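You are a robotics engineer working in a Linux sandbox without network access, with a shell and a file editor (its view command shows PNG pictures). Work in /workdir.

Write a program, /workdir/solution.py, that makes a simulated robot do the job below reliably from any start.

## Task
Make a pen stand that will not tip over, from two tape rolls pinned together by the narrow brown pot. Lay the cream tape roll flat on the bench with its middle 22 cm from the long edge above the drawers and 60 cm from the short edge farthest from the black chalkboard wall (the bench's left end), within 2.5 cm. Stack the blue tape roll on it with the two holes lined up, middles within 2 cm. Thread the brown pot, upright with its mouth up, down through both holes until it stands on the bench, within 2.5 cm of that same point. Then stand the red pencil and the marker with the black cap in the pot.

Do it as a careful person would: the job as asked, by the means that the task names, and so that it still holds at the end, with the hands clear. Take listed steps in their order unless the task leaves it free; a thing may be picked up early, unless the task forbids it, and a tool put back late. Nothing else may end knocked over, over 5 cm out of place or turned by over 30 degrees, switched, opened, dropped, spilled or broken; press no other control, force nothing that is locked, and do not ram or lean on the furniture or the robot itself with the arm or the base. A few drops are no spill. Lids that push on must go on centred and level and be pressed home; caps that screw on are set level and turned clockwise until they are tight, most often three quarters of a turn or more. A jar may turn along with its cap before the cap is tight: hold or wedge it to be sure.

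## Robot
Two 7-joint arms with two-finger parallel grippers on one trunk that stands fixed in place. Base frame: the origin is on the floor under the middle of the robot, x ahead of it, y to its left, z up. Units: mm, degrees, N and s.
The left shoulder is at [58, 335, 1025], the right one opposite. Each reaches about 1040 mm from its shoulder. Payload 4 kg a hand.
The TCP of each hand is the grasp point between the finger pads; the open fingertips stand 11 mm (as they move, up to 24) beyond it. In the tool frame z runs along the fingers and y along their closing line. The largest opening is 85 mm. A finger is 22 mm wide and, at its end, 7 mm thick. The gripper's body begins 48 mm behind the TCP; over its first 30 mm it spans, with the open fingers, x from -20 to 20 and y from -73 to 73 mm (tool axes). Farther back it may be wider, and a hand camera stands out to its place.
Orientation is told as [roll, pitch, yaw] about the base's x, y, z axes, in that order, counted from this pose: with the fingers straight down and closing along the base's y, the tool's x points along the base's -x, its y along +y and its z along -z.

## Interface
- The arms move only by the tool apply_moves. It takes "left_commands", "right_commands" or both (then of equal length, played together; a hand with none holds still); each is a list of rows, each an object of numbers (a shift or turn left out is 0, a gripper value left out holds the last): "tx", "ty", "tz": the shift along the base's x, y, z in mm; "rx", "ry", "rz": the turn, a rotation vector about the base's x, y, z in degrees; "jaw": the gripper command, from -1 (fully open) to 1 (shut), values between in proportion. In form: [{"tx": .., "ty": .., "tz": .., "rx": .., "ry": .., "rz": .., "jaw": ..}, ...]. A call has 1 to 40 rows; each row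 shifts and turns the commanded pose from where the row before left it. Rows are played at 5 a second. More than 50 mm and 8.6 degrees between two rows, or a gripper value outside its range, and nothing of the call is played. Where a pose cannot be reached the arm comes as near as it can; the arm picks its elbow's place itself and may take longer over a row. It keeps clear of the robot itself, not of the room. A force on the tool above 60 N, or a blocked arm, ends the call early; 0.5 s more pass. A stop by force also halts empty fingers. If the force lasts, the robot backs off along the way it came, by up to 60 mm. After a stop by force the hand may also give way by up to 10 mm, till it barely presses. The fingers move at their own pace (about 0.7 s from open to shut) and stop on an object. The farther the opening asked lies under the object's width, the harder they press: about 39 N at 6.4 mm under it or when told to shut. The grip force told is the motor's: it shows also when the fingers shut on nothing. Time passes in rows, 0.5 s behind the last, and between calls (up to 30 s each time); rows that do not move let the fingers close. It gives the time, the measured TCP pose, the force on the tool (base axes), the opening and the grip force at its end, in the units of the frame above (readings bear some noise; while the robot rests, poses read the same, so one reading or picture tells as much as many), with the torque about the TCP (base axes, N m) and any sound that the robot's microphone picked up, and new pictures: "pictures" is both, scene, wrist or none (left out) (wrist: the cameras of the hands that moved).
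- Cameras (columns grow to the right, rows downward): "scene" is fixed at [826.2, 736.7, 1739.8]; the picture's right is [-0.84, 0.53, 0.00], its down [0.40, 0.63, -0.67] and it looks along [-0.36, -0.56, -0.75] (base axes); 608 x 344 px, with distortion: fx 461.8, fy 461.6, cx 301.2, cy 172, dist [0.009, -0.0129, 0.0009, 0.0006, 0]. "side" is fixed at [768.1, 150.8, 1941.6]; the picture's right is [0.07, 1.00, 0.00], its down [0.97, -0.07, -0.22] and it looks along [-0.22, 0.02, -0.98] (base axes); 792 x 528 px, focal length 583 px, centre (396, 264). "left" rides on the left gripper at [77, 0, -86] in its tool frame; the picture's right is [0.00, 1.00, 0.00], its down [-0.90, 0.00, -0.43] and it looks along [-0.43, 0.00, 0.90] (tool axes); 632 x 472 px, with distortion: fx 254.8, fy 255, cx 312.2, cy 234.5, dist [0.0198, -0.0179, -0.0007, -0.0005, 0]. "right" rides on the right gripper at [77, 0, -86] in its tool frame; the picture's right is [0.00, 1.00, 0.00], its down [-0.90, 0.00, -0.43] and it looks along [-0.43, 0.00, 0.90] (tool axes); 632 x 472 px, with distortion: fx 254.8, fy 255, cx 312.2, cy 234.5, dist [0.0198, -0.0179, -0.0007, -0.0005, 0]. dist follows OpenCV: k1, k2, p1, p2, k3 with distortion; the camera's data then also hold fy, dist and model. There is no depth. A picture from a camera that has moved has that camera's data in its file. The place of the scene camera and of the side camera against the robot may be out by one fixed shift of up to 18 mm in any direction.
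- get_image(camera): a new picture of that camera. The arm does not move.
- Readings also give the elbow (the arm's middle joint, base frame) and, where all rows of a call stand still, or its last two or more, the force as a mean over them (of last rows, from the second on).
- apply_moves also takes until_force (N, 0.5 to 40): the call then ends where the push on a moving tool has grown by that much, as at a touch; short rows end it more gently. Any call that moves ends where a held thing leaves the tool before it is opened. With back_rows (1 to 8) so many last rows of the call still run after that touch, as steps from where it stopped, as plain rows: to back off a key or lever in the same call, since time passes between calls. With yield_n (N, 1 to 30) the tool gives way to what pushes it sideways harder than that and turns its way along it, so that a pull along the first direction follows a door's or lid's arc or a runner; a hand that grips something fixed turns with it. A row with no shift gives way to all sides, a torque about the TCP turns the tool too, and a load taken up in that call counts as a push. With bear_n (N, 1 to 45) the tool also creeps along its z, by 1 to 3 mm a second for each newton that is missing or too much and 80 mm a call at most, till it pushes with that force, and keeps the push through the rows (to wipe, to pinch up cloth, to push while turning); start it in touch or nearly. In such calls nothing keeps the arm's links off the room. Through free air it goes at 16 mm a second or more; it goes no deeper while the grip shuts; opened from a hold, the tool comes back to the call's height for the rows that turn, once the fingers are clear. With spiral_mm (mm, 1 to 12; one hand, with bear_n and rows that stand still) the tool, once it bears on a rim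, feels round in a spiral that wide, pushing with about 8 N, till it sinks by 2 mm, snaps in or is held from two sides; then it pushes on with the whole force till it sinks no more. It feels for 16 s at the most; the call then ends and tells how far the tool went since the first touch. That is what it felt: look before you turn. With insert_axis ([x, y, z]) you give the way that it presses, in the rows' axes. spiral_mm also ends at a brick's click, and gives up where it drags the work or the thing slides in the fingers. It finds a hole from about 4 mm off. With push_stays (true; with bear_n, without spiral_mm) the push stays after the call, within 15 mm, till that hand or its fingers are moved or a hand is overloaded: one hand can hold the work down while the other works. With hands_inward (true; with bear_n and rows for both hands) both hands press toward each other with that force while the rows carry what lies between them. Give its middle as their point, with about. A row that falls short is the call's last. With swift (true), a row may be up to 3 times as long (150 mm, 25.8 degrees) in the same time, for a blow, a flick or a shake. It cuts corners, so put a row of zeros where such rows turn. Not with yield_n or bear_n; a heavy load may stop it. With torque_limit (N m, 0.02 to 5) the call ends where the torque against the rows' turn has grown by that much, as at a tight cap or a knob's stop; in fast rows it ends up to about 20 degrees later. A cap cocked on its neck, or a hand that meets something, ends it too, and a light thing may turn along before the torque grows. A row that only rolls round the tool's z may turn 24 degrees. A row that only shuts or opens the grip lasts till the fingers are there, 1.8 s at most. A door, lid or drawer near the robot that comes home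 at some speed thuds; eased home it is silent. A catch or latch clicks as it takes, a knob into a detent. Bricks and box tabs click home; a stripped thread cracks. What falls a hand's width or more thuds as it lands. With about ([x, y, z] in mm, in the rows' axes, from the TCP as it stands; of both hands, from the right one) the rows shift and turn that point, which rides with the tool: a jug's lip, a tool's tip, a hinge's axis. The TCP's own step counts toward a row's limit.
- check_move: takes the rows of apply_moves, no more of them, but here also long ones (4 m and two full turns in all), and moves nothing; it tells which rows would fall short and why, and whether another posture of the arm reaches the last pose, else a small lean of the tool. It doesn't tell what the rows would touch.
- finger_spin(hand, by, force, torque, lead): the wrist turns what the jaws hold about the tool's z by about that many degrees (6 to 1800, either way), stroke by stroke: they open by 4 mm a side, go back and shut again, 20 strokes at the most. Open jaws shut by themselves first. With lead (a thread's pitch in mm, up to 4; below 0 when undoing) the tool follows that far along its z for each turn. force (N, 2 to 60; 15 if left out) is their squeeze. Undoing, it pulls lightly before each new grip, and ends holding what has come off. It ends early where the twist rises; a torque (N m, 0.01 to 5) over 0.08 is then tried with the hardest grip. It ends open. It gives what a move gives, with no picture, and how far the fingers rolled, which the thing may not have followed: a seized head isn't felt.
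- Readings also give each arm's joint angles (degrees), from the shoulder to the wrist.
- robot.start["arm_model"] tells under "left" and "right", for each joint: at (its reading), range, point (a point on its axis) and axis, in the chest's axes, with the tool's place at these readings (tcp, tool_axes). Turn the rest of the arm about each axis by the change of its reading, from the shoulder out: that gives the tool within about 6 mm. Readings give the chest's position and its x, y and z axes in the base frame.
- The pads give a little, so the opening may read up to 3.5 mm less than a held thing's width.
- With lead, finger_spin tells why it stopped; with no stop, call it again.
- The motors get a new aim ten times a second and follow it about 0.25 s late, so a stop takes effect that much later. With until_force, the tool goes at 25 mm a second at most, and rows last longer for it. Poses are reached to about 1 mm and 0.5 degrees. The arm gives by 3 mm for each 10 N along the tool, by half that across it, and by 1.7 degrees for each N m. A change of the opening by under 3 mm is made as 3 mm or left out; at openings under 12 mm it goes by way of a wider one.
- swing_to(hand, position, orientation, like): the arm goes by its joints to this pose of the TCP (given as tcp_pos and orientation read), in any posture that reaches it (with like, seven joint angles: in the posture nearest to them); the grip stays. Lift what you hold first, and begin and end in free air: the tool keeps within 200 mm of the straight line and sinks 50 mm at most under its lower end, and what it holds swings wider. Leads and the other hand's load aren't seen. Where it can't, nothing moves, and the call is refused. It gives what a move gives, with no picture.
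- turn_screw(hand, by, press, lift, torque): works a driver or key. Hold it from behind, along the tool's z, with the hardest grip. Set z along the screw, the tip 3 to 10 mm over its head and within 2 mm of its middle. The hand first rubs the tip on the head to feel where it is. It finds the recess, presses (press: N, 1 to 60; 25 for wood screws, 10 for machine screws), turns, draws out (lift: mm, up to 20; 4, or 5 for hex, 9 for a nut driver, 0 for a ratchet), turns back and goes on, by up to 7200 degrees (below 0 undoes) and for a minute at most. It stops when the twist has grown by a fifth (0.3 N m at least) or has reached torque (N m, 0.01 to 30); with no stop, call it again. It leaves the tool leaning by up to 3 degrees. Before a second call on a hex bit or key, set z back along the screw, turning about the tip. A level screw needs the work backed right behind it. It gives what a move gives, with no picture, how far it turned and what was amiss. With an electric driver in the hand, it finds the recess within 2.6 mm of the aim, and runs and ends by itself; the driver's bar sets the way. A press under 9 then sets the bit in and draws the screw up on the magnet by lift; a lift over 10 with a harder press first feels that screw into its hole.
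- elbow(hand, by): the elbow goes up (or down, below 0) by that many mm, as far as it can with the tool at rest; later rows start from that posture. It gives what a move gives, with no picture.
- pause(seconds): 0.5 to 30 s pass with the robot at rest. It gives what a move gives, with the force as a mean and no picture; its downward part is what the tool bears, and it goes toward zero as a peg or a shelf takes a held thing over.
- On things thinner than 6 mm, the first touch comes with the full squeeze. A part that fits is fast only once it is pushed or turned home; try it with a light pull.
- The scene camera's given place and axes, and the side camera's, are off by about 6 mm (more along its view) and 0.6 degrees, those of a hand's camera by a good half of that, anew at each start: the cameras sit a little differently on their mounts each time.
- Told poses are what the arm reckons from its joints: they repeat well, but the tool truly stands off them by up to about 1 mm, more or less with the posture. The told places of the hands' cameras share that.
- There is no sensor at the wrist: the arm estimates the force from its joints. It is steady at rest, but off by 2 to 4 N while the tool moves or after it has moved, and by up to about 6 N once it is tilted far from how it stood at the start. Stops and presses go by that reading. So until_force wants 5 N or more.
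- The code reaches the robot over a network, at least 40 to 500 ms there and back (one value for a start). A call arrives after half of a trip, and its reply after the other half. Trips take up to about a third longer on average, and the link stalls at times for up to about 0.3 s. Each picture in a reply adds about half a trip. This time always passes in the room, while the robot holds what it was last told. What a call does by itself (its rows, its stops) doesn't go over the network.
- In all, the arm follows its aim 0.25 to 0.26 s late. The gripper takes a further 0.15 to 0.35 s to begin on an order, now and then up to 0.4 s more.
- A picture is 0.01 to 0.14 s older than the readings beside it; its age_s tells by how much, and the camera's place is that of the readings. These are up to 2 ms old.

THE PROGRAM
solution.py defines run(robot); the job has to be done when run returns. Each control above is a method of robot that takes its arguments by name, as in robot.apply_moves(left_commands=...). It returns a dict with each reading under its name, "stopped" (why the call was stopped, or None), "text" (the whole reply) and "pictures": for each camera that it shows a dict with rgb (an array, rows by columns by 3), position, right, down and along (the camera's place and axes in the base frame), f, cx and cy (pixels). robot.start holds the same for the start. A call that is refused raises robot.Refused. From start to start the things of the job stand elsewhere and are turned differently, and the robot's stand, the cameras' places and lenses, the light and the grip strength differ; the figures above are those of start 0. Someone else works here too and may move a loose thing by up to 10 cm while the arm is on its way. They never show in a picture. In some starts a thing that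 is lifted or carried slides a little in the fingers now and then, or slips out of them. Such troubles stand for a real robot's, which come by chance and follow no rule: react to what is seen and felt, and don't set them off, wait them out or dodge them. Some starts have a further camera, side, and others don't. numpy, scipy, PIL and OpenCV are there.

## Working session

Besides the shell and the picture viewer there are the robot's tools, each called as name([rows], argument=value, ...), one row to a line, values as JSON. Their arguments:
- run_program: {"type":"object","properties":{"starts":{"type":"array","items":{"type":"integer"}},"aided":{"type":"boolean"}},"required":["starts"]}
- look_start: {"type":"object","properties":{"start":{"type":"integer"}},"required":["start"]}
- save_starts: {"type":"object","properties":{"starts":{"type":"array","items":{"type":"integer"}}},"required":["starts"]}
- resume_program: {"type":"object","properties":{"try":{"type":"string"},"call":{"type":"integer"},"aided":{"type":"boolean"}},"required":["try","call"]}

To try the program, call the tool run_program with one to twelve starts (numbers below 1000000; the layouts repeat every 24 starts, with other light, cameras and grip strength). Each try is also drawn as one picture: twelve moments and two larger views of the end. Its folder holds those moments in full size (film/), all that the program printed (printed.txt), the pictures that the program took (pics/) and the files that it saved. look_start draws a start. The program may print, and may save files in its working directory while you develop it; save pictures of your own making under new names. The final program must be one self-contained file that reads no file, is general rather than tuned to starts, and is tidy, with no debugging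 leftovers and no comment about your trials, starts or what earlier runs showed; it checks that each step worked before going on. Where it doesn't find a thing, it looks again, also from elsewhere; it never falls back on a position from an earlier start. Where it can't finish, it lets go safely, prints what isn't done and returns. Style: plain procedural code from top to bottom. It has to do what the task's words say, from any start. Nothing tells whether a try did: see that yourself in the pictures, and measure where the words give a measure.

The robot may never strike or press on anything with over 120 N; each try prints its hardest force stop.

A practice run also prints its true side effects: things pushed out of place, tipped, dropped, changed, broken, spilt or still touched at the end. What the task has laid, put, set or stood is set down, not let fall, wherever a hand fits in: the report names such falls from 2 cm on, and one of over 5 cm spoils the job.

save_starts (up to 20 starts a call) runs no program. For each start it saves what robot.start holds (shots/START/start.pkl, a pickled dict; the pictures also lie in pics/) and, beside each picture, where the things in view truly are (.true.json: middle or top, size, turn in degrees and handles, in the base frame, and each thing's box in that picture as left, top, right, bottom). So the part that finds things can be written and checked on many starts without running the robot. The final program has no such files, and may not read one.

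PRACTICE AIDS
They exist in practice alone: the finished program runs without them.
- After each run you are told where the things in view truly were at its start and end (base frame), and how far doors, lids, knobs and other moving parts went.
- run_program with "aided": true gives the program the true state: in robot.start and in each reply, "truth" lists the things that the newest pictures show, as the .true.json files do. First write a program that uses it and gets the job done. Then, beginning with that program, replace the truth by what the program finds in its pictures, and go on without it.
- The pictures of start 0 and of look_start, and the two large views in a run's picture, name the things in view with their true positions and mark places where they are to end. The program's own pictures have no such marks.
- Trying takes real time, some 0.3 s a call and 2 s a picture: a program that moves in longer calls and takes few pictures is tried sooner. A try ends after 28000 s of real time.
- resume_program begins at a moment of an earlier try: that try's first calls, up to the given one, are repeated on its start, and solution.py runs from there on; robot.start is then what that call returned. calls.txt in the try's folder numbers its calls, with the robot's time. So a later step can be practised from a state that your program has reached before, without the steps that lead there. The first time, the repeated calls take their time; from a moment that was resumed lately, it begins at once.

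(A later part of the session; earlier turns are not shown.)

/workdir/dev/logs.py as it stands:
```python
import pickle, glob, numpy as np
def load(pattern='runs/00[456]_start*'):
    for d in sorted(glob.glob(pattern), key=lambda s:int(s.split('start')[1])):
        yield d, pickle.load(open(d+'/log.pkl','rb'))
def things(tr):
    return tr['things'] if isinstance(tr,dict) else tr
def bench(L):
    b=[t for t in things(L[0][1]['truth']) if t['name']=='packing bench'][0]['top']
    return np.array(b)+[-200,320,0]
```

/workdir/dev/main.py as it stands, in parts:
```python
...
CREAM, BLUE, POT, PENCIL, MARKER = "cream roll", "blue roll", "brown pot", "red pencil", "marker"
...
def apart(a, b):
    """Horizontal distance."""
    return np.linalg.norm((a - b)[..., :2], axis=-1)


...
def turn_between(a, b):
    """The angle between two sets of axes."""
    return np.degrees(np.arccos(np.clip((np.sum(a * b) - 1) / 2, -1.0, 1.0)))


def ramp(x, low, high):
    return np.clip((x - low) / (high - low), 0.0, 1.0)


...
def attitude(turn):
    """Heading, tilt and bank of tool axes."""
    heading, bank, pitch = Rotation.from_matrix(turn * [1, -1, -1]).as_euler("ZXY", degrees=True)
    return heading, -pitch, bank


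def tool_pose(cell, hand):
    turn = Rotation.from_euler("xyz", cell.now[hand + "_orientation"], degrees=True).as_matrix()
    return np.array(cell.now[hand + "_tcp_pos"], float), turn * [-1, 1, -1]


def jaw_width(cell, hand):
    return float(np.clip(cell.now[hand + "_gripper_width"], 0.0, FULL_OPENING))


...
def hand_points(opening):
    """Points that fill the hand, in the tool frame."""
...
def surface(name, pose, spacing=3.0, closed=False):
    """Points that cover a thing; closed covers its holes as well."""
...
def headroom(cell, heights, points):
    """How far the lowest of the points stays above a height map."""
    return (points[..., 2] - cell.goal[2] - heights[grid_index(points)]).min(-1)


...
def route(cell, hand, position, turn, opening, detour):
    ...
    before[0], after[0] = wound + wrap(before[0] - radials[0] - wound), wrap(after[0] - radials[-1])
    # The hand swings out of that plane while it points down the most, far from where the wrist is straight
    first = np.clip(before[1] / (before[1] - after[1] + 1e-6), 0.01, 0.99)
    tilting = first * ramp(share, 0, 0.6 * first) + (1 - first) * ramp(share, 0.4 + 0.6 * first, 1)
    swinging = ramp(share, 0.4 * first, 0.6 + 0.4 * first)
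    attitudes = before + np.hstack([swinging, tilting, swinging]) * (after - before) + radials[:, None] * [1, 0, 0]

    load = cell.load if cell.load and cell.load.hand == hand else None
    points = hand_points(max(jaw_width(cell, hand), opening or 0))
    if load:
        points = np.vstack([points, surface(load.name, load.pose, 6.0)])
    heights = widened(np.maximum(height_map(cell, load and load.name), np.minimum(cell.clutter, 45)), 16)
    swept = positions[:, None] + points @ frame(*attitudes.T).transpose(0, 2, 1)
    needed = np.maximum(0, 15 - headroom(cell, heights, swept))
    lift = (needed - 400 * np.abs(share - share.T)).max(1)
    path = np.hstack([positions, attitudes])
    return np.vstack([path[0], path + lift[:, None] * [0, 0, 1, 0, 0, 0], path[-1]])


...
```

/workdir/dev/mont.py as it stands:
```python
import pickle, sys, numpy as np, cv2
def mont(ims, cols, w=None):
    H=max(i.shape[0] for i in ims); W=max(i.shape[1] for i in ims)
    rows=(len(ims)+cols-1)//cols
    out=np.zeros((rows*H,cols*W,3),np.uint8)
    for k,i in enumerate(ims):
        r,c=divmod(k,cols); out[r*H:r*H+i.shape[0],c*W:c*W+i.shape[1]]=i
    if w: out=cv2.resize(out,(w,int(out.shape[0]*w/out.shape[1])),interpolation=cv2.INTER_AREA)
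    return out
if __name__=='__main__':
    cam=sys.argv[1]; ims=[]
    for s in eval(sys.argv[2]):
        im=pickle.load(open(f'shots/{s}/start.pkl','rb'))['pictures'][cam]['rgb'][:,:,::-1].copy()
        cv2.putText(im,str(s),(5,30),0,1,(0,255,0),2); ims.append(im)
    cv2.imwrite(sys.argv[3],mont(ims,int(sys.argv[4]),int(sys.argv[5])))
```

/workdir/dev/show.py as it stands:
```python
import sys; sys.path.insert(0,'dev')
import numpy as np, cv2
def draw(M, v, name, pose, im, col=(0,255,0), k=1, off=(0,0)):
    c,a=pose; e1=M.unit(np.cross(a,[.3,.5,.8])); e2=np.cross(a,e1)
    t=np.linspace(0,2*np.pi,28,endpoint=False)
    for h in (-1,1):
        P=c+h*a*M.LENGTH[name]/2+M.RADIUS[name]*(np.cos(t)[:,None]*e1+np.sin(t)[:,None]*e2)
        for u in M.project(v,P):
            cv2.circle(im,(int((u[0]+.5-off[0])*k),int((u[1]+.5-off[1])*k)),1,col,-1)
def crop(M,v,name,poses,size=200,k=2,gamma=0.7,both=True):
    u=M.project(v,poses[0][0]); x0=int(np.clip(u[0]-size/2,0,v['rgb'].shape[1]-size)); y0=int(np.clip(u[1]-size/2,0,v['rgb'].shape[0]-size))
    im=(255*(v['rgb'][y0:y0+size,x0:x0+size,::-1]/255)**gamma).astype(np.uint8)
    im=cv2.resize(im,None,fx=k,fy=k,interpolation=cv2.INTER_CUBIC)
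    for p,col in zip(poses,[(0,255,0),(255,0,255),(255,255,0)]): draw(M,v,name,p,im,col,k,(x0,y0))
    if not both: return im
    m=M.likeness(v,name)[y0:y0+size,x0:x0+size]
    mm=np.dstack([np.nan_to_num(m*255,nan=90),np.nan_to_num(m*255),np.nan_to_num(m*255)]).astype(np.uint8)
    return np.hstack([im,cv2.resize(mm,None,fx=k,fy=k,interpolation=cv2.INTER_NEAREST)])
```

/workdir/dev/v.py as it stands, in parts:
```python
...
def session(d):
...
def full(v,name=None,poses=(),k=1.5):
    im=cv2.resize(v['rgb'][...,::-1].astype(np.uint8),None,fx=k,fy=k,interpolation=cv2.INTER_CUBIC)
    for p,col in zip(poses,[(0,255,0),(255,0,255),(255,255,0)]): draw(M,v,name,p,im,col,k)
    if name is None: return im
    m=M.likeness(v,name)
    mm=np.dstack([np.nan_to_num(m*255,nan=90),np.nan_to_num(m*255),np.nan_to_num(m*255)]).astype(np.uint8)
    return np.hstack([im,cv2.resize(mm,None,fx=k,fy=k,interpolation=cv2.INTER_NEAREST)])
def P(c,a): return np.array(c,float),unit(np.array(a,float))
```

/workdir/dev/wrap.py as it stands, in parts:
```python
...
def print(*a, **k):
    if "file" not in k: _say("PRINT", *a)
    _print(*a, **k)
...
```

```bash
cd /workdir && grep -v "locate \(blue\|red\|marker\)" runs/019_start25/dbg.txt | cut -c1-170 | sed -n 14,140p
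```

```text
31 PRINT RECOVERED
31 PRINT SCENE 790 -120 180
31 GRASP brown pot right [610.9 0.7 935.3] [31 30 0] direct True cost 6
33     keep_aim brown pot 0.76 [613.1 1.6 900.3] [0.00 0.00 1.00] moved [-0.4 -0.7 0.0] 0.0 err [0.1 -0.4 0.3] truetilt 0
35     keep_aim brown pot 0.79 [614.4 3.3 900.3] [0.00 0.00 1.00] moved [1.3 1.8 0.0] 0.0 err [1.4 1.3 0.3] truetilt 0
38     keep_aim brown pot 0.74 [613.8 3.7 900.3] [0.00 0.00 1.00] moved [-0.6 0.4 0.0] 0.0 err [0.8 1.7 0.3] truetilt 0
48 locate brown pot 0.49 [703.0 -77.0 877.9] [-0.98 -0.19 -0.00] err [-1.0 -2.0 -1.1] truetilt 88
48 GRASP brown pot left [669.5 -88.1 886.9] [-169 -50 -27] direct True cost 112
50     keep_aim brown pot 0.61 [699.3 -76.0 877.9] [-0.99 -0.12 0.00] moved [-3.7 1.1 0.0] 3.9 err [-4.7 -1.0 -1.1] truetilt 88
52     keep_aim brown pot 0.57 [697.6 -73.0 877.9] [-0.98 -0.19 0.00] moved [-1.8 2.9 0.0] 4.1 err [-6.4 2.0 -1.1] truetilt 88
55     keep_aim brown pot 0.74 [694.9 -64.0 877.9] [-0.91 -0.41 0.00] moved [-2.7 9.0 0.0] 13.3 err [-9.1 11.0 -1.1] truetilt 88
60     measure_load brown pot 0.80 [623.9 -6.1 963.3] [-0.25 0.17 0.95] moved [9.0 -6.4 -4.5] 17.4 err [-0.1 -1.1 1.3] truetilt 17
60     measure_stand blue roll 0.10 [594.7 5.3 887.8] [0.00 0.00 1.00] moved [-19.5 4.9 0.0] 0.0 err [-6.3 -1.7 25.8] truetilt 0
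63     measure_load brown pot 0.74 [555.8 212.2 924.8] [-0.00 -0.01 1.00] moved [0.7 0.5 -1.1] 0.4 err [0.8 -0.8 -0.2] truetilt 1
66     touch -0.3 [-31 23 1] [14 19 8 109 -22 32 40]
68 PRINT Setback: the blue roll is not where it was
72 locate cream roll 0.55 [600.8 6.6 862.8] [0.00 0.00 1.00] err [-0.2 -0.4 0.8] truetilt 0
72 locate brown pot 0.59 [556.6 212.7 900.3] [0.00 0.00 1.00] err [0.6 -0.3 0.3] truetilt 0
72 GRASP blue roll right [533.0 -77.9 894.2] [33 24 -2] direct True cost -1
74     keep_aim blue roll 0.84 [513.1 -36.0 877.0] [-0.22 -0.11 0.97] moved [0.4 -0.5 0.0] 0.1 err [0.1 -1.0 1.0] truetilt 15
76     keep_aim blue roll 0.84 [514.2 -36.0 877.0] [-0.21 -0.12 0.97] moved [1.0 -0.1 0.0] 0.3 err [1.2 -1.0 1.0] truetilt 15
79     keep_aim blue roll 0.83 [514.1 -34.6 877.0] [-0.21 -0.12 0.97] moved [-0.1 1.4 0.0] 0.1 err [1.1 0.4 1.0] truetilt 15
83     measure_load blue roll 0.94 [538.0 -250.9 888.4] [-0.05 -0.03 1.00] moved [2.4 1.5 0.8] 3.1 err [1.0 2.1 1.4] truetilt 2
86     touch 1.0 [34 7 0] [-7 32 -12 96 3 46 28]
91 locate cream roll 0.59 [602.1 7.1 862.8] [0.00 0.00 1.00] err [1.1 0.1 0.8] truetilt 0
91 locate brown pot 0.61 [556.9 213.1 900.3] [0.00 0.00 1.00] err [0.9 0.1 0.3] truetilt 0
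91 GRASP cream roll left [624.3 48.6 879.8] [-31 10 0] direct True cost 1
93     keep_aim cream roll 0.63 [601.6 6.7 862.8] [0.00 0.00 1.00] moved [-0.5 -0.3 0.0] 0.0 err [0.6 -0.3 0.8] truetilt 0
95     keep_aim cream roll 0.61 [601.7 7.2 862.8] [0.00 0.00 1.00] moved [0.0 0.4 0.0] 0.0 err [0.7 0.2 0.8] truetilt 0
98     keep_aim cream roll 0.56 [599.7 6.6 862.8] [0.00 0.00 1.00] moved [-1.9 -0.6 0.0] 0.0 err [-1.3 -0.4 0.8] truetilt 0
103     measure_load cream roll 0.66 [611.2 3.7 883.4] [0.01 -0.03 1.00] moved [-0.6 1.9 0.4] 1.9 err [-0.8 0.7 0.4] truetilt 0
106     touch 2.1 [-31 12 -1] [28 45 4 71 -7 53 10]
112 locate cream roll 0.59 [613.2 1.8 862.8] [0.00 0.00 1.00] err [1.2 -0.2 0.8] truetilt 0
112 locate brown pot 0.56 [557.2 211.5 900.3] [0.00 0.00 1.00] err [1.2 -1.5 0.3] truetilt 0
112 GRASP blue roll right [540.7 -301.1 879.8] [10 10 0] direct True cost -20
114     keep_aim blue roll 0.85 [535.4 -253.9 862.8] [0.00 0.00 1.00] moved [0.1 0.5 0.0] 0.0 err [0.4 0.1 0.8] truetilt 0
116     keep_aim blue roll 0.84 [534.7 -254.5 862.8] [0.00 0.00 1.00] moved [-0.7 -0.6 0.0] 0.0 err [-0.3 -0.5 0.8] truetilt 0
119     keep_aim blue roll 0.83 [535.6 -252.8 862.8] [0.00 0.00 1.00] moved [0.8 1.7 0.0] 0.0 err [0.6 1.2 0.8] truetilt 0
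124     measure_load blue roll 0.93 [613.4 1.9 907.9] [0.00 -0.00 1.00] moved [0.5 0.2 0.2] 0.2 err [0.4 0.9 -0.1] truetilt 0
124     measure_stand cream roll 0.17 [610.2 -11.4 862.8] [0.00 0.00 1.00] moved [-2.9 -13.2 0.0] 0.0 err [-1.8 -13.4 0.8] truetilt 0
127     touch -0.1 [9 10 -0] [27 43 -2 70 6 58 -22]
133 locate brown pot 0.55 [557.1 211.9 900.3] [0.00 0.00 1.00] err [1.1 -1.1 0.3] truetilt 0
133 GRASP brown pot left [554.2 212.7 935.3] [-14 30 0] direct True cost -11
135     keep_aim brown pot 0.71 [555.8 213.1 900.3] [0.00 0.00 1.00] moved [-1.3 1.2 0.0] 0.0 err [-0.2 0.1 0.3] truetilt 0
137     keep_aim brown pot 0.72 [555.6 212.2 900.3] [0.00 0.00 1.00] moved [-0.1 -0.9 0.0] 0.0 err [-0.4 -0.8 0.3] truetilt 0
140     keep_aim brown pot 0.72 [556.4 213.0 900.3] [0.00 0.00 1.00] moved [0.7 0.8 0.0] 0.0 err [0.4 -0.0 0.3] truetilt 0
145     measure_load brown pot 0.71 [615.5 2.2 965.5] [-0.02 -0.00 1.00] moved [1.5 0.8 -2.6] 1.2 err [1.5 0.2 -2.5] truetilt 1
145     measure_stand blue roll 0.87 [615.3 1.8 887.8] [0.00 0.00 1.00] moved [0.8 0.8 0.0] 0.0 err [1.3 0.8 0.8] truetilt 0
148     touch -2.2 [-14 29 -0] [46 34 17 89 -0 30 -20]
154 locate brown pot 0.53 [613.1 3.2 900.3] [0.00 0.00 1.00] err [1.1 1.2 0.3] truetilt 0
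154 PRINT RECOVERED
154 PRINT SCENE 760 -130 90
154 GRASP brown pot left [610.5 4.8 935.3] [-31 30 0] direct True cost 6
156     keep_aim brown pot 0.69 [611.8 3.0 900.3] [0.00 0.00 1.00] moved [-1.3 -0.2 0.0] 0.0 err [-0.2 1.0 0.3] truetilt 0
158     keep_aim brown pot 0.73 [612.3 1.3 900.3] [0.00 0.00 1.00] moved [0.5 -1.7 0.0] 0.0 err [0.3 -0.7 0.3] truetilt 0
161     keep_aim brown pot 0.70 [612.4 2.1 900.3] [0.00 0.00 1.00] moved [0.1 0.8 0.0] 0.0 err [0.4 0.1 0.3] truetilt 0
170 locate brown pot 0.68 [766.7 -41.6 877.9] [0.19 0.98 0.00] err [0.7 0.4 -1.1] truetilt 88
170 GRASP brown pot left [769.0 -6.4 886.9] [79 -40 -27] direct True cost 51
172     keep_aim brown pot 0.59 [767.1 -35.7 877.9] [0.18 0.98 0.00] moved [0.4 5.9 0.0] 0.6 err [1.1 6.3 -1.1] truetilt 88
174     keep_aim brown pot 0.57 [768.4 -36.3 877.9] [0.15 0.99 0.00] moved [1.3 -0.6 0.0] 2.0 err [2.4 5.7 -1.1] truetilt 88
177     keep_aim brown pot 0.20 [772.8 -65.5 877.9] [0.07 1.00 0.00] moved [4.4 -29.1 0.0] 4.3 err [6.8 -23.5 -1.1] truetilt 88
179 PRINT Setback: the brown pot has moved
182 locate brown pot 0.68 [765.6 -40.9 877.9] [0.18 0.98 0.00] err [1.6 1.1 -1.1] truetilt 88
182 GRASP brown pot left [767.4 -5.7 886.9] [80 -20 -27] direct True cost 92
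184     keep_aim brown pot 0.63 [765.3 -37.0 877.9] [0.19 0.98 0.00] moved [-0.3 3.9 0.0] 0.4 err [1.3 5.0 -1.1] truetilt 88
186     keep_aim brown pot 0.61 [765.4 -37.7 877.9] [0.20 0.98 0.00] moved [0.2 -0.7 0.0] 0.6 err [1.4 4.3 -1.1] truetilt 88
189     keep_aim brown pot 0.44 [765.8 -38.5 877.9] [0.19 0.98 0.00] moved [0.3 -0.8 0.0] 0.3 err [1.8 3.5 -1.1] truetilt 88
194     measure_load brown pot 0.56 [613.5 2.0 964.9] [-0.04 0.03 1.00] moved [0.2 0.3 -3.8] 3.1 err [0.5 -0.0 -0.1] truetilt 2
194     measure_stand blue roll 0.78 [615.7 1.1 887.8] [0.00 0.00 1.00] moved [1.1 0.1 0.0] 0.0 err [1.7 0.1 0.8] truetilt 0
197     touch 0.2 [-38 67 0] [-7 49 -46 123 -5 -47 38]
203 locate brown pot 0.54 [613.6 2.0 900.3] [0.00 0.00 1.00] err [0.6 -0.0 0.3] truetilt 0
203 PRINT RECOVERED
203 PRINT SCENE 740 -130 0
203 GRASP brown pot right [611.1 0.4 935.3] [31 30 0] direct True cost 6
205     keep_aim brown pot 0.77 [613.7 1.7 900.3] [0.00 0.00 1.00] moved [0.1 -0.3 0.0] 0.0 err [0.7 -0.3 0.3] truetilt 0
207     keep_aim brown pot 0.80 [614.6 2.4 900.3] [0.00 0.00 1.00] moved [0.8 0.7 0.0] 0.0 err [1.6 0.4 0.3] truetilt 0
210     keep_aim brown pot 0.73 [615.0 2.5 900.3] [0.00 0.00 1.00] moved [0.5 0.2 0.0] 0.0 err [2.0 0.5 0.3] truetilt 0
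212 PRINT harness: the hand has no room to put the brown pot down
215     measure_load brown pot 0.71 [526.4 -250.1 923.8] [-0.05 -0.05 1.00] moved [3.4 2.2 -1.6] 3.8 err [3.4 2.9 -1.2] truetilt 1
218     touch -0.3 [31 26 -1] [-19 17 -26 118 -9 23 35]
225 locate brown pot 0.62 [519.7 -258.5 900.3] [0.00 0.00 1.00] err [1.7 -0.5 0.3] truetilt 0
225 GRASP brown pot right [516.7 -259.0 935.3] [9 30 0] direct True cost -15
227     keep_aim brown pot 0.68 [517.7 -257.4 900.3] [0.00 0.00 1.00] moved [-2.0 1.1 0.0] 0.0 err [-0.3 0.6 0.3] truetilt 0
229     keep_aim brown pot 0.66 [520.3 -257.1 900.3] [0.00 0.00 1.00] moved [2.6 0.3 0.0] 0.0 err [2.3 0.9 0.3] truetilt 0
232     keep_aim brown pot 0.66 [519.5 -256.8 900.3] [0.00 0.00 1.00] moved [-0.8 0.3 0.0] 0.0 err [1.5 1.2 0.3] truetilt 0
237     measure_load brown pot 0.70 [612.0 -1.2 962.1] [-0.01 0.04 1.00] moved [-1.9 -2.4 -5.3] 2.0 err [1.0 -2.2 -4.9] truetilt 0
237     measure_stand blue roll 0.87 [613.9 2.1 887.8] [0.00 0.00 1.00] moved [-0.6 1.2 0.0] 0.0 err [-0.1 1.1 0.8] truetilt 0
240     touch -4.0 [9 30 2] [32 34 -7 88 30 34 -49]
246 locate brown pot 0.54 [612.4 5.0 900.3] [0.00 0.00 1.00] err [0.4 0.0 0.3] truetilt 0
246 PRINT RECOVERED
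246 PRINT SCENE 680 -200 -90
246 GRASP brown pot left [609.8 6.6 935.3] [-31 30 0] direct True cost 6
248     keep_aim brown pot 0.73 [612.1 4.8 900.3] [0.00 0.00 1.00] moved [-0.3 -0.2 0.0] 0.0 err [0.1 -0.2 0.3] truetilt 0
250     keep_aim brown pot 0.73 [612.1 4.4 900.3] [0.00 0.00 1.00] moved [-0.0 -0.4 0.0] 0.0 err [0.1 -0.6 0.3] truetilt 0
253     keep_aim brown pot 0.71 [612.4 4.8 900.3] [0.00 0.00 1.00] moved [0.4 0.4 0.0] 0.0 err [0.4 -0.2 0.3] truetilt 0
255 PRINT harness: the hand has no room to put the brown pot down
258     measure_load brown pot 0.77 [561.8 214.9 920.9] [-0.02 0.01 1.00] moved [1.8 0.3 -5.0] 1.7 err [2.8 -0.1 -3.1] truetilt 1
261     touch -3.6 [-31 29 -0] [-20 23 -33 112 5 21 18]
268 locate brown pot 0.60 [557.4 216.3 900.3] [0.00 0.00 1.00] err [0.4 0.3 0.3] truetilt 0
268 GRASP brown pot left [554.5 217.0 935.3] [-13 30 0] direct True cost -11
270     keep_aim brown pot 0.71 [556.4 216.6 900.3] [0.00 0.00 1.00] moved [-1.0 0.2 0.0] 0.0 err [-0.6 0.6 0.3] truetilt 0
272     keep_aim brown pot 0.73 [556.4 215.5 900.3] [0.00 0.00 1.00] moved [0.0 -1.1 0.0] 0.0 err [-0.6 -0.5 0.3] truetilt 0
275     keep_aim brown pot 0.73 [557.2 216.0 900.3] [0.00 0.00 1.00] moved [0.8 0.6 0.0] 0.0 err [0.2 0.0 0.3] truetilt 0
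280     measure_load brown pot 0.71 [616.7 2.6 964.4] [-0.02 -0.04 1.00] moved [2.7 1.2 -4.0] 2.4 err [1.7 1.6 -3.6] truetilt 1
280     measure_stand blue roll 0.86 [614.4 0.5 887.8] [0.00 0.00 1.00] moved [-0.1 -0.8 0.0] 0.0 err [0.4 -0.5 0.8] truetilt 0
283     touch -3.3 [-13 29 -2] [24 35 -18 89 36 34 -49]
289 locate brown pot 0.55 [610.7 -1.2 900.3] [0.00 0.00 1.00] err [0.7 0.8 0.3] truetilt 0
289 PRINT RECOVERED
289 PRINT SCENE 790 -60 -135
289 GRASP brown pot right [608.2 -2.7 935.3] [31 30 0] direct True cost 6
291     keep_aim brown pot 0.72 [611.5 -0.8 900.3] [0.00 0.00 1.00] moved [0.8 0.4 0.0] 0.0 err [1.5 1.2 0.3] truetilt 0
293     keep_aim brown pot 0.71 [613.3 -2.0 900.3] [0.00 0.00 1.00] moved [1.8 -1.3 0.0] 0.0 err [3.3 -0.0 0.3] truetilt 0
296     keep_aim brown pot 0.71 [613.7 -0.1 900.3] [0.00 0.00 1.00] moved [0.4 1.9 0.0] 0.0 err [3.7 1.9 0.3] truetilt 0
306 locate brown pot 0.44 [712.4 -33.9 877.9] [-0.68 -0.74 -0.00] err [-0.6 -1.9 -1.1] truetilt 88
306 GRASP brown pot left [732.7 -5.0 886.9] [47 -10 -27] direct False cost 264
308     keep_aim brown pot 0.64 [713.4 -29.8 877.9] [-0.70 -0.71 0.00] moved [1.0 4.0 0.0] 2.0 err [0.4 2.2 -1.1] truetilt 88
310     keep_aim brown pot 0.63 [715.1 -28.6 877.9] [-0.70 -0.72 0.00] moved [1.7 1.2 0.0] 0.2 err [2.1 3.4 -1.1] truetilt 88
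313     keep_aim brown pot 0.66 [715.8 -29.2 877.9] [-0.68 -0.73 0.00] moved [0.7 -0.6 0.0] 1.1 err [2.8 2.8 -1.1] truetilt 88
317     measure_load brown pot 0.66 [559.6 218.3 908.4] [-0.72 -0.68 0.17] moved [0.1 2.6 7.5] 9.8 err [3.6 5.3 6.4] truetilt 88
320     measure_load brown pot 0.64 [560.5 219.4 907.0] [-0.74 -0.65 0.16] moved [0.5 2.8 7.1] 9.4 err [3.5 7.4 15.0] truetilt 98
321     touch 22.9 [41 -0 -27] [-23 34 -31 105 -8 27 -35]
323 PRINT Setback: the hand has no room to put the brown pot down
326 locate brown pot 0.40 [560.7 207.5 877.9] [-0.74 -0.68 -0.00] err [-0.3 0.5 -1.1] truetilt 88
326 GRASP brown pot left [534.9 183.8 880.9] [-137 -50 0] direct True cost 5
328     keep_aim brown pot 0.58 [557.9 202.5 877.9] [-0.75 -0.66 0.00] moved [-2.8 -5.0 0.0] 1.6 err [-3.1 -4.5 -1.1] truetilt 88
330     keep_aim brown pot 0.79 [557.5 205.0 877.9] [-0.74 -0.68 0.00] moved [-0.4 2.5 0.0] 1.6 err [-3.5 -2.0 -1.1] truetilt 88
333     keep_aim brown pot 0.77 [555.3 214.6 877.9] [-0.61 -0.80 0.00] moved [-2.2 9.6 0.0] 10.1 err [-5.7 7.6 -1.1] truetilt 88
```

View /workdir/runs/019_start25/film.png

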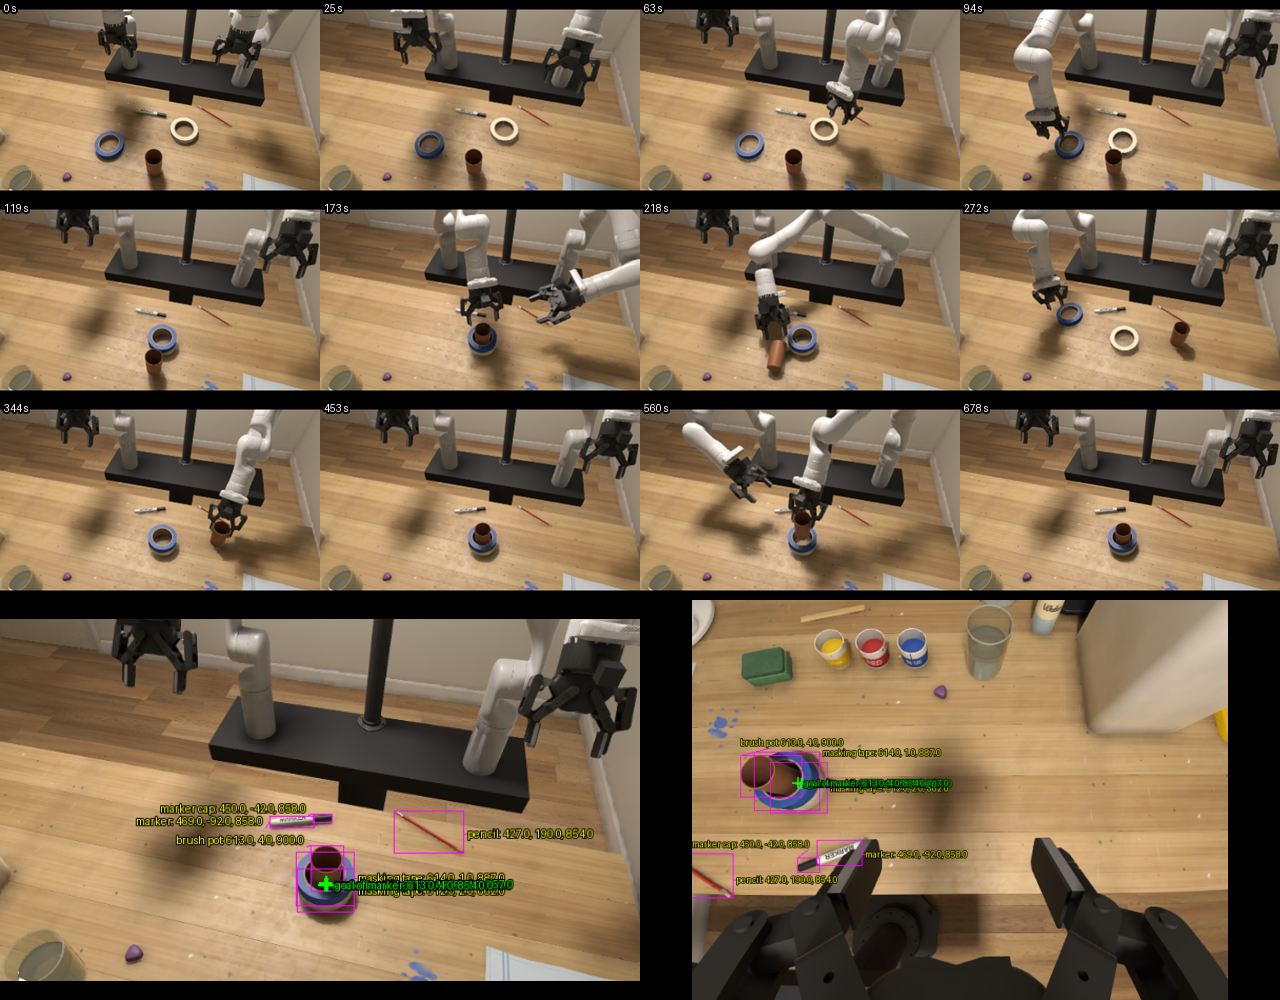

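```bash
cd /workdir && cat > dev/t10.py <<'E'
from v import *
L,cell,view=session('runs/019_start25')
for k in range(48,62):
    t,r=L[k]
    if 'left_tcp_pos' in r: print(k,t[-45:],r['left_tcp_pos'],r['left_orientation'],r['left_force'],r['left_gripper_width'],r['stopped'])
    else: print(k,t[-45:],[(x['name'][:5],np.round(x['centre']),x.get('tilt')) for x in things(r['truth']) if x['name'] in('masking tape','brush pot') and 'centre' in x])
ims=[full(view(k),k=1) for k in (50,52,55,59)]
cv2.imwrite('dev/o.png',np.vstack([np.hstack(ims[:2]),np.hstack(ims[2:])]))
E
python dev/t10.py
```

```text
48 run/_recover/survey/look_from/look [('maski', array([613.,   2., 862.]), 0), ('maski', array([614.,   1., 887.]), 0), ('brush', array([704., -75., 879.]), 88)]
49 n/_recover/do_step/pick_up/travel/follow/play [625.0, -115.5, 985.6] [38.8, -42.9, -17.6] [0.5, -1.3, -1.0] 72.5 None
50 run/_recover/do_step/pick_up/keep_aim/look [('maski', array([613.,   2., 862.]), 0), ('maski', array([614.,   1., 887.]), 0), ('brush', array([704., -75., 879.]), 88)]
51 un/_recover/do_step/pick_up/slide/follow/play [646.7, -95.4, 930.5] [38.1, -43.0, -21.7] [-0.2, -1.3, 0.3] 72.5 None
52 run/_recover/do_step/pick_up/keep_aim/look [('maski', array([613.,   2., 862.]), 0), ('maski', array([614.,   1., 887.]), 0), ('brush', array([704., -75., 879.]), 88)]
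53 un/_recover/do_step/pick_up/slide/follow/play [650.5, -92.8, 918.9] [38.3, -43.4, -17.4] [0.1, -1.5, -0.3] 72.5 None
54 un/_recover/do_step/pick_up/slide/follow/play [663.9, -84.4, 884.9] [38.4, -43.2, -17.4] [-0.9, -0.9, -0.2] 72.5 None
55 run/_recover/do_step/pick_up/keep_aim/look [('maski', array([613.,   2., 862.]), 0), ('maski', array([614.,   1., 887.]), 0), ('brush', array([704., -75., 879.]), 88)]
56 run/_recover/do_step/pick_up/set_jaws/play [663.3, -84.4, 886.1] [38.5, -43.2, -17.5] [-0.3, -0.5, 1.8] 59.5 None
57 /_recover/do_step/set_down/travel/follow/play [606.2, 5.3, 1003.0] [0.2, 40.1, 149.3] [-0.1, -3.1, -3.5] 59.2 None
58 _step/set_down/watch_stand/travel/follow/play [606.3, 5.6, 1002.8] [0.3, 40.1, 149.3] [0.5, -1.3, -3.3] 59.2 None
59 run/_recover/do_step/set_down/look [('maski', array([601.,   7., 862.]), 0), ('maski', array([513., -35., 876.]), 15), ('brush', array([624.,  -5., 962.]), 17)]
60 run/_recover/do_step/set_down/look [('maski', array([601.,   7., 862.]), 0), ('maski', array([513., -35., 876.]), 15), ('brush', array([624.,  -5., 962.]), 17)]
61 er/do_step/let_go/set_down/travel/follow/play [548.0, 215.8, 969.9] [-1.3, 22.5, 148.4] [-2.6, -1.7, -2.4] 59.2 None
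```

View /workdir/dev/o.png

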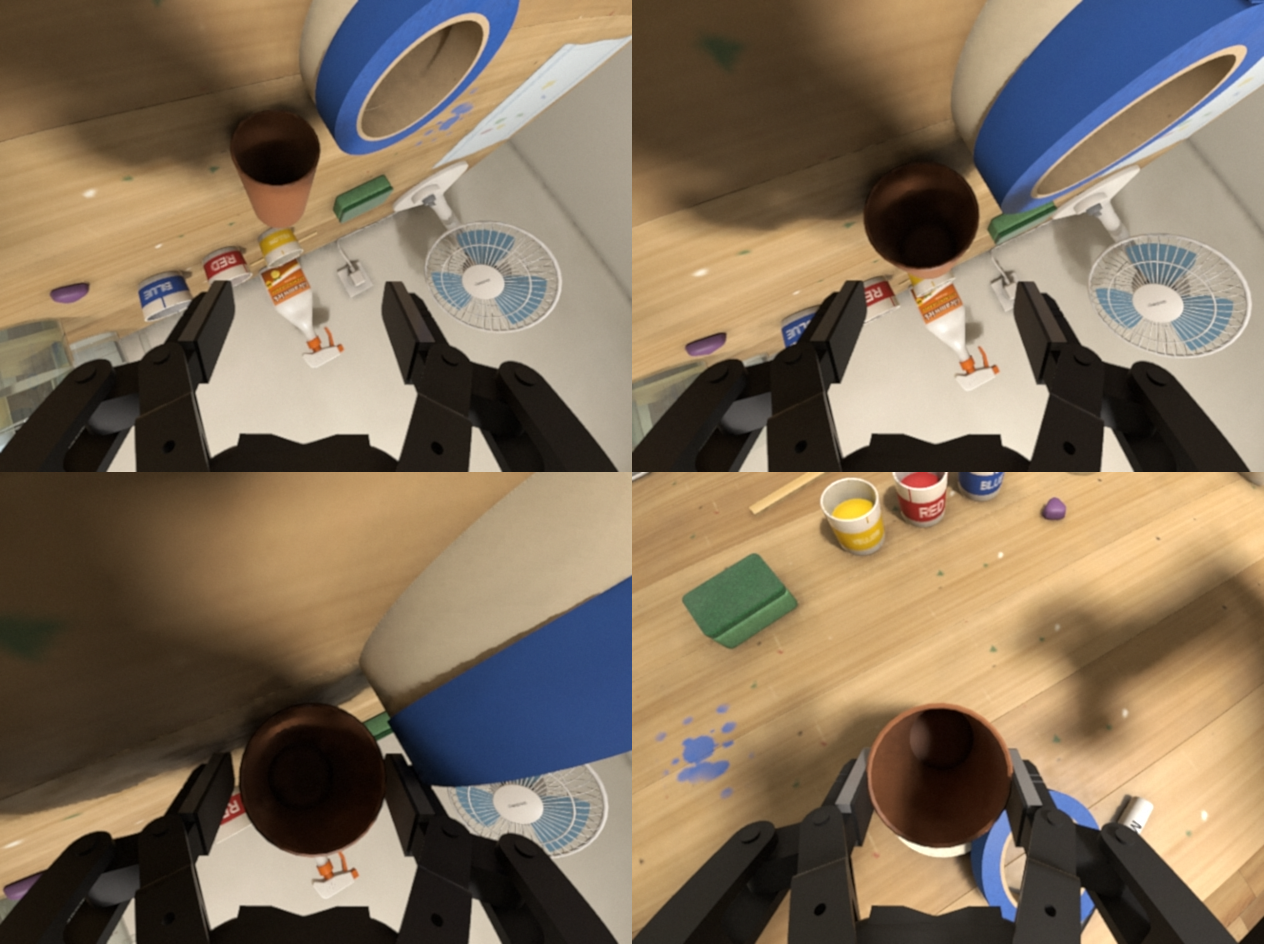

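```bash
cd /workdir && cat > dev/t10.py <<'E'
from v import *
L,cell,view=session('runs/019_start25')
r=L[57][1]; rows=r['args']['left_commands']; print(len(rows), r['time']-L[56][1]['time'], L[56][1]['left_joint angles'], r['left_joint angles'])
cell.now=L[56][1]; p,R=tool_pose(cell,'left')
pose=P([704,-75,879],[-0.98,-0.19,0.04]); held=((pose[0]-p)@R,pose[1]@R)
S=surface(POT,held,3.0); H=hand_points(59)
def clear(pts):
    d=apart(pts,np.array([614,1,0]))-56; h=pts[:,2]-900
    return np.where((d<0)&(h<0),np.maximum(d,h),np.hypot(np.maximum(d,0),np.maximum(h,0))).min()
for row in rows:
    p=p+[row[k] for k in('tx','ty','tz')]; R=Rotation.from_rotvec(np.radians([row[k] for k in('rx','ry','rz')])).as_matrix()@R
    print(p.round(0),np.round(attitude(R)),'pot',clear(p+S@R.T).round(0),'hand',clear(p+H@R.T).round(0),'low',(p+S@R.T)[:,2].min().round(0),(p+H@R.T)[:,2].min().round(0))
E
python dev/t10.py
```

```text
36 7.899999999999977 [56.0, 66.3, 3.7, 48.2, 55.4, 72.3, 105.7] [36.6, 24.0, 8.6, 98.8, -13.7, 17.8, 12.3]
[663. -84. 911.] [-169.  -50.  -27.] pot 11.0 hand 13.0 low 876.0 876.0
[663. -84. 936.] [-169.  -50.  -27.] pot 20.0 hand 34.0 low 901.0 901.0
[654. -77. 952.] [-169.  -48.  -27.] pot 25.0 hand 47.0 low 915.0 917.0
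[634. -62. 956.] [-169.  -43.  -27.] pot 20.0 hand 36.0 low 911.0 920.0
[615. -47. 964.] [-169.  -38.  -27.] pot 19.0 hand 32.0 low 913.0 928.0
[596. -33. 970.] [-169.  -33.  -27.] pot 13.0 hand 34.0 low 913.0 934.0
[577. -18. 976.] [-168.  -28.  -27.] pot 13.0 hand 40.0 low 913.0 940.0
[558.  -3. 981.] [-168.  -22.  -27.] pot 12.0 hand 46.0 low 912.0 945.0
[539.  11. 986.] [-167.  -17.  -27.] pot 12.0 hand 54.0 low 912.0 951.0
[527.  20. 990.] [-162.  -13.  -26.] pot 14.0 hand 60.0 low 912.0 955.0
[516.  28. 988.] [-157.   -9.  -25.] pot 19.0 hand 60.0 low 906.0 954.0
[507.  35. 981.] [-152.   -6.  -24.] pot 29.0 hand 58.0 low 897.0 948.0
[498.  42. 974.] [-146.   -2.  -23.] pot 43.0 hand 58.0 low 887.0 942.0
[489.  49. 967.] [-141.   -0.  -22.] pot 56.0 hand 61.0 low 879.0 936.0
[481.  56. 959.] [-134.    0.  -20.] pot 67.0 hand 65.0 low 870.0 929.0
[474.  61. 952.] [-128.    0.  -19.] pot 76.0 hand 67.0 low 862.0 922.0
[468.  66. 951.] [-122.    0.  -18.] pot 84.0 hand 72.0 low 861.0 921.0
[463.  70. 951.] [-115.    0.  -17.] pot 90.0 hand 78.0 low 861.0 922.0
[460.  74. 951.] [-109.    0.  -15.] pot 94.0 hand 82.0 low 861.0 923.0
[458.  76. 952.] [-103.    0.  -14.] pot 96.0 hand 84.0 low 861.0 924.0
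[457.  77. 952.] [-96.   0. -13.] pot 96.0 hand 86.0 low 861.0 925.0
[458.  78. 953.] [-90.   0. -11.] pot 95.0 hand 89.0 low 862.0 927.0
[460.  77. 956.] [-83.   0. -10.] pot 94.0 hand 88.0 low 865.0 931.0
[464.  76. 959.] [-77.   0.  -9.] pot 92.0 hand 87.0 low 868.0 935.0
[468.  74. 962.] [-71.   0.  -8.] pot 89.0 hand 86.0 low 871.0 939.0
[474.  72. 966.] [-64.   0.  -6.] pot 85.0 hand 84.0 low 874.0 943.0
[481.  68. 969.] [-58.   0.  -5.] pot 81.0 hand 82.0 low 877.0 947.0
[489.  64. 972.] [-52.   0.  -4.] pot 75.0 hand 80.0 low 881.0 951.0
[497.  61. 975.] [-46.   4.  -3.] pot 70.0 hand 78.0 low 882.0 953.0
[506.  56. 978.] [-41.   7.  -2.] pot 62.0 hand 77.0 low 883.0 956.0
[515.  52. 980.] [-36.  11.  -1.] pot 53.0 hand 75.0 low 885.0 959.0
[527.  45. 985.] [-32.  15.   0.] pot 38.0 hand 75.0 low 888.0 964.0
[ 544.   37. 1002.] [-32.  21.   0.] pot 20.0 hand 85.0 low 905.0 980.0
[ 563.   27. 1006.] [-31.  27.   0.] pot 10.0 hand 84.0 low 910.0 984.0
[ 584.   17. 1003.] [-31.  34.   0.] pot 9.0 hand 81.0 low 909.0 981.0
[ 606.    6. 1003.] [-31.  40.   0.] pot 11.0 hand 82.0 low 911.0 982.0
```

```bash
cd /workdir && python - <<'E'
s=open('dev/main.py').read()
def rep(a,b):
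    global s
    assert s.count(a)==1,a
    s=s.replace(a,b)
rep('''    points = hand_points(max(jaw_width(cell, hand), opening or 0))
    if load:
        points = np.vstack([points, surface(load.name, load.pose, 6.0)])
''','''    points, clearance = hand_points(max(jaw_width(cell, hand), opening or 0)), 15.0
    if load:
        # A load that is turned far may swing in the fingers
        points = np.vstack([points, surface(load.name, load.pose, 6.0)])
        clearance += 25 * ramp(turn_between(start_turn, turn), 60, 160)
''')
rep("np.maximum(0, 15 - headroom(cell, heights, swept))","np.maximum(0, clearance - headroom(cell, heights, swept))")
open('dev/main.py','w').write(s)
E
cat dev/main.py dev/wrap.py > solution.py; python -m pyflakes dev/main.py 2>&1 | head
```

```text
python3.13: No module named pyflakes
```

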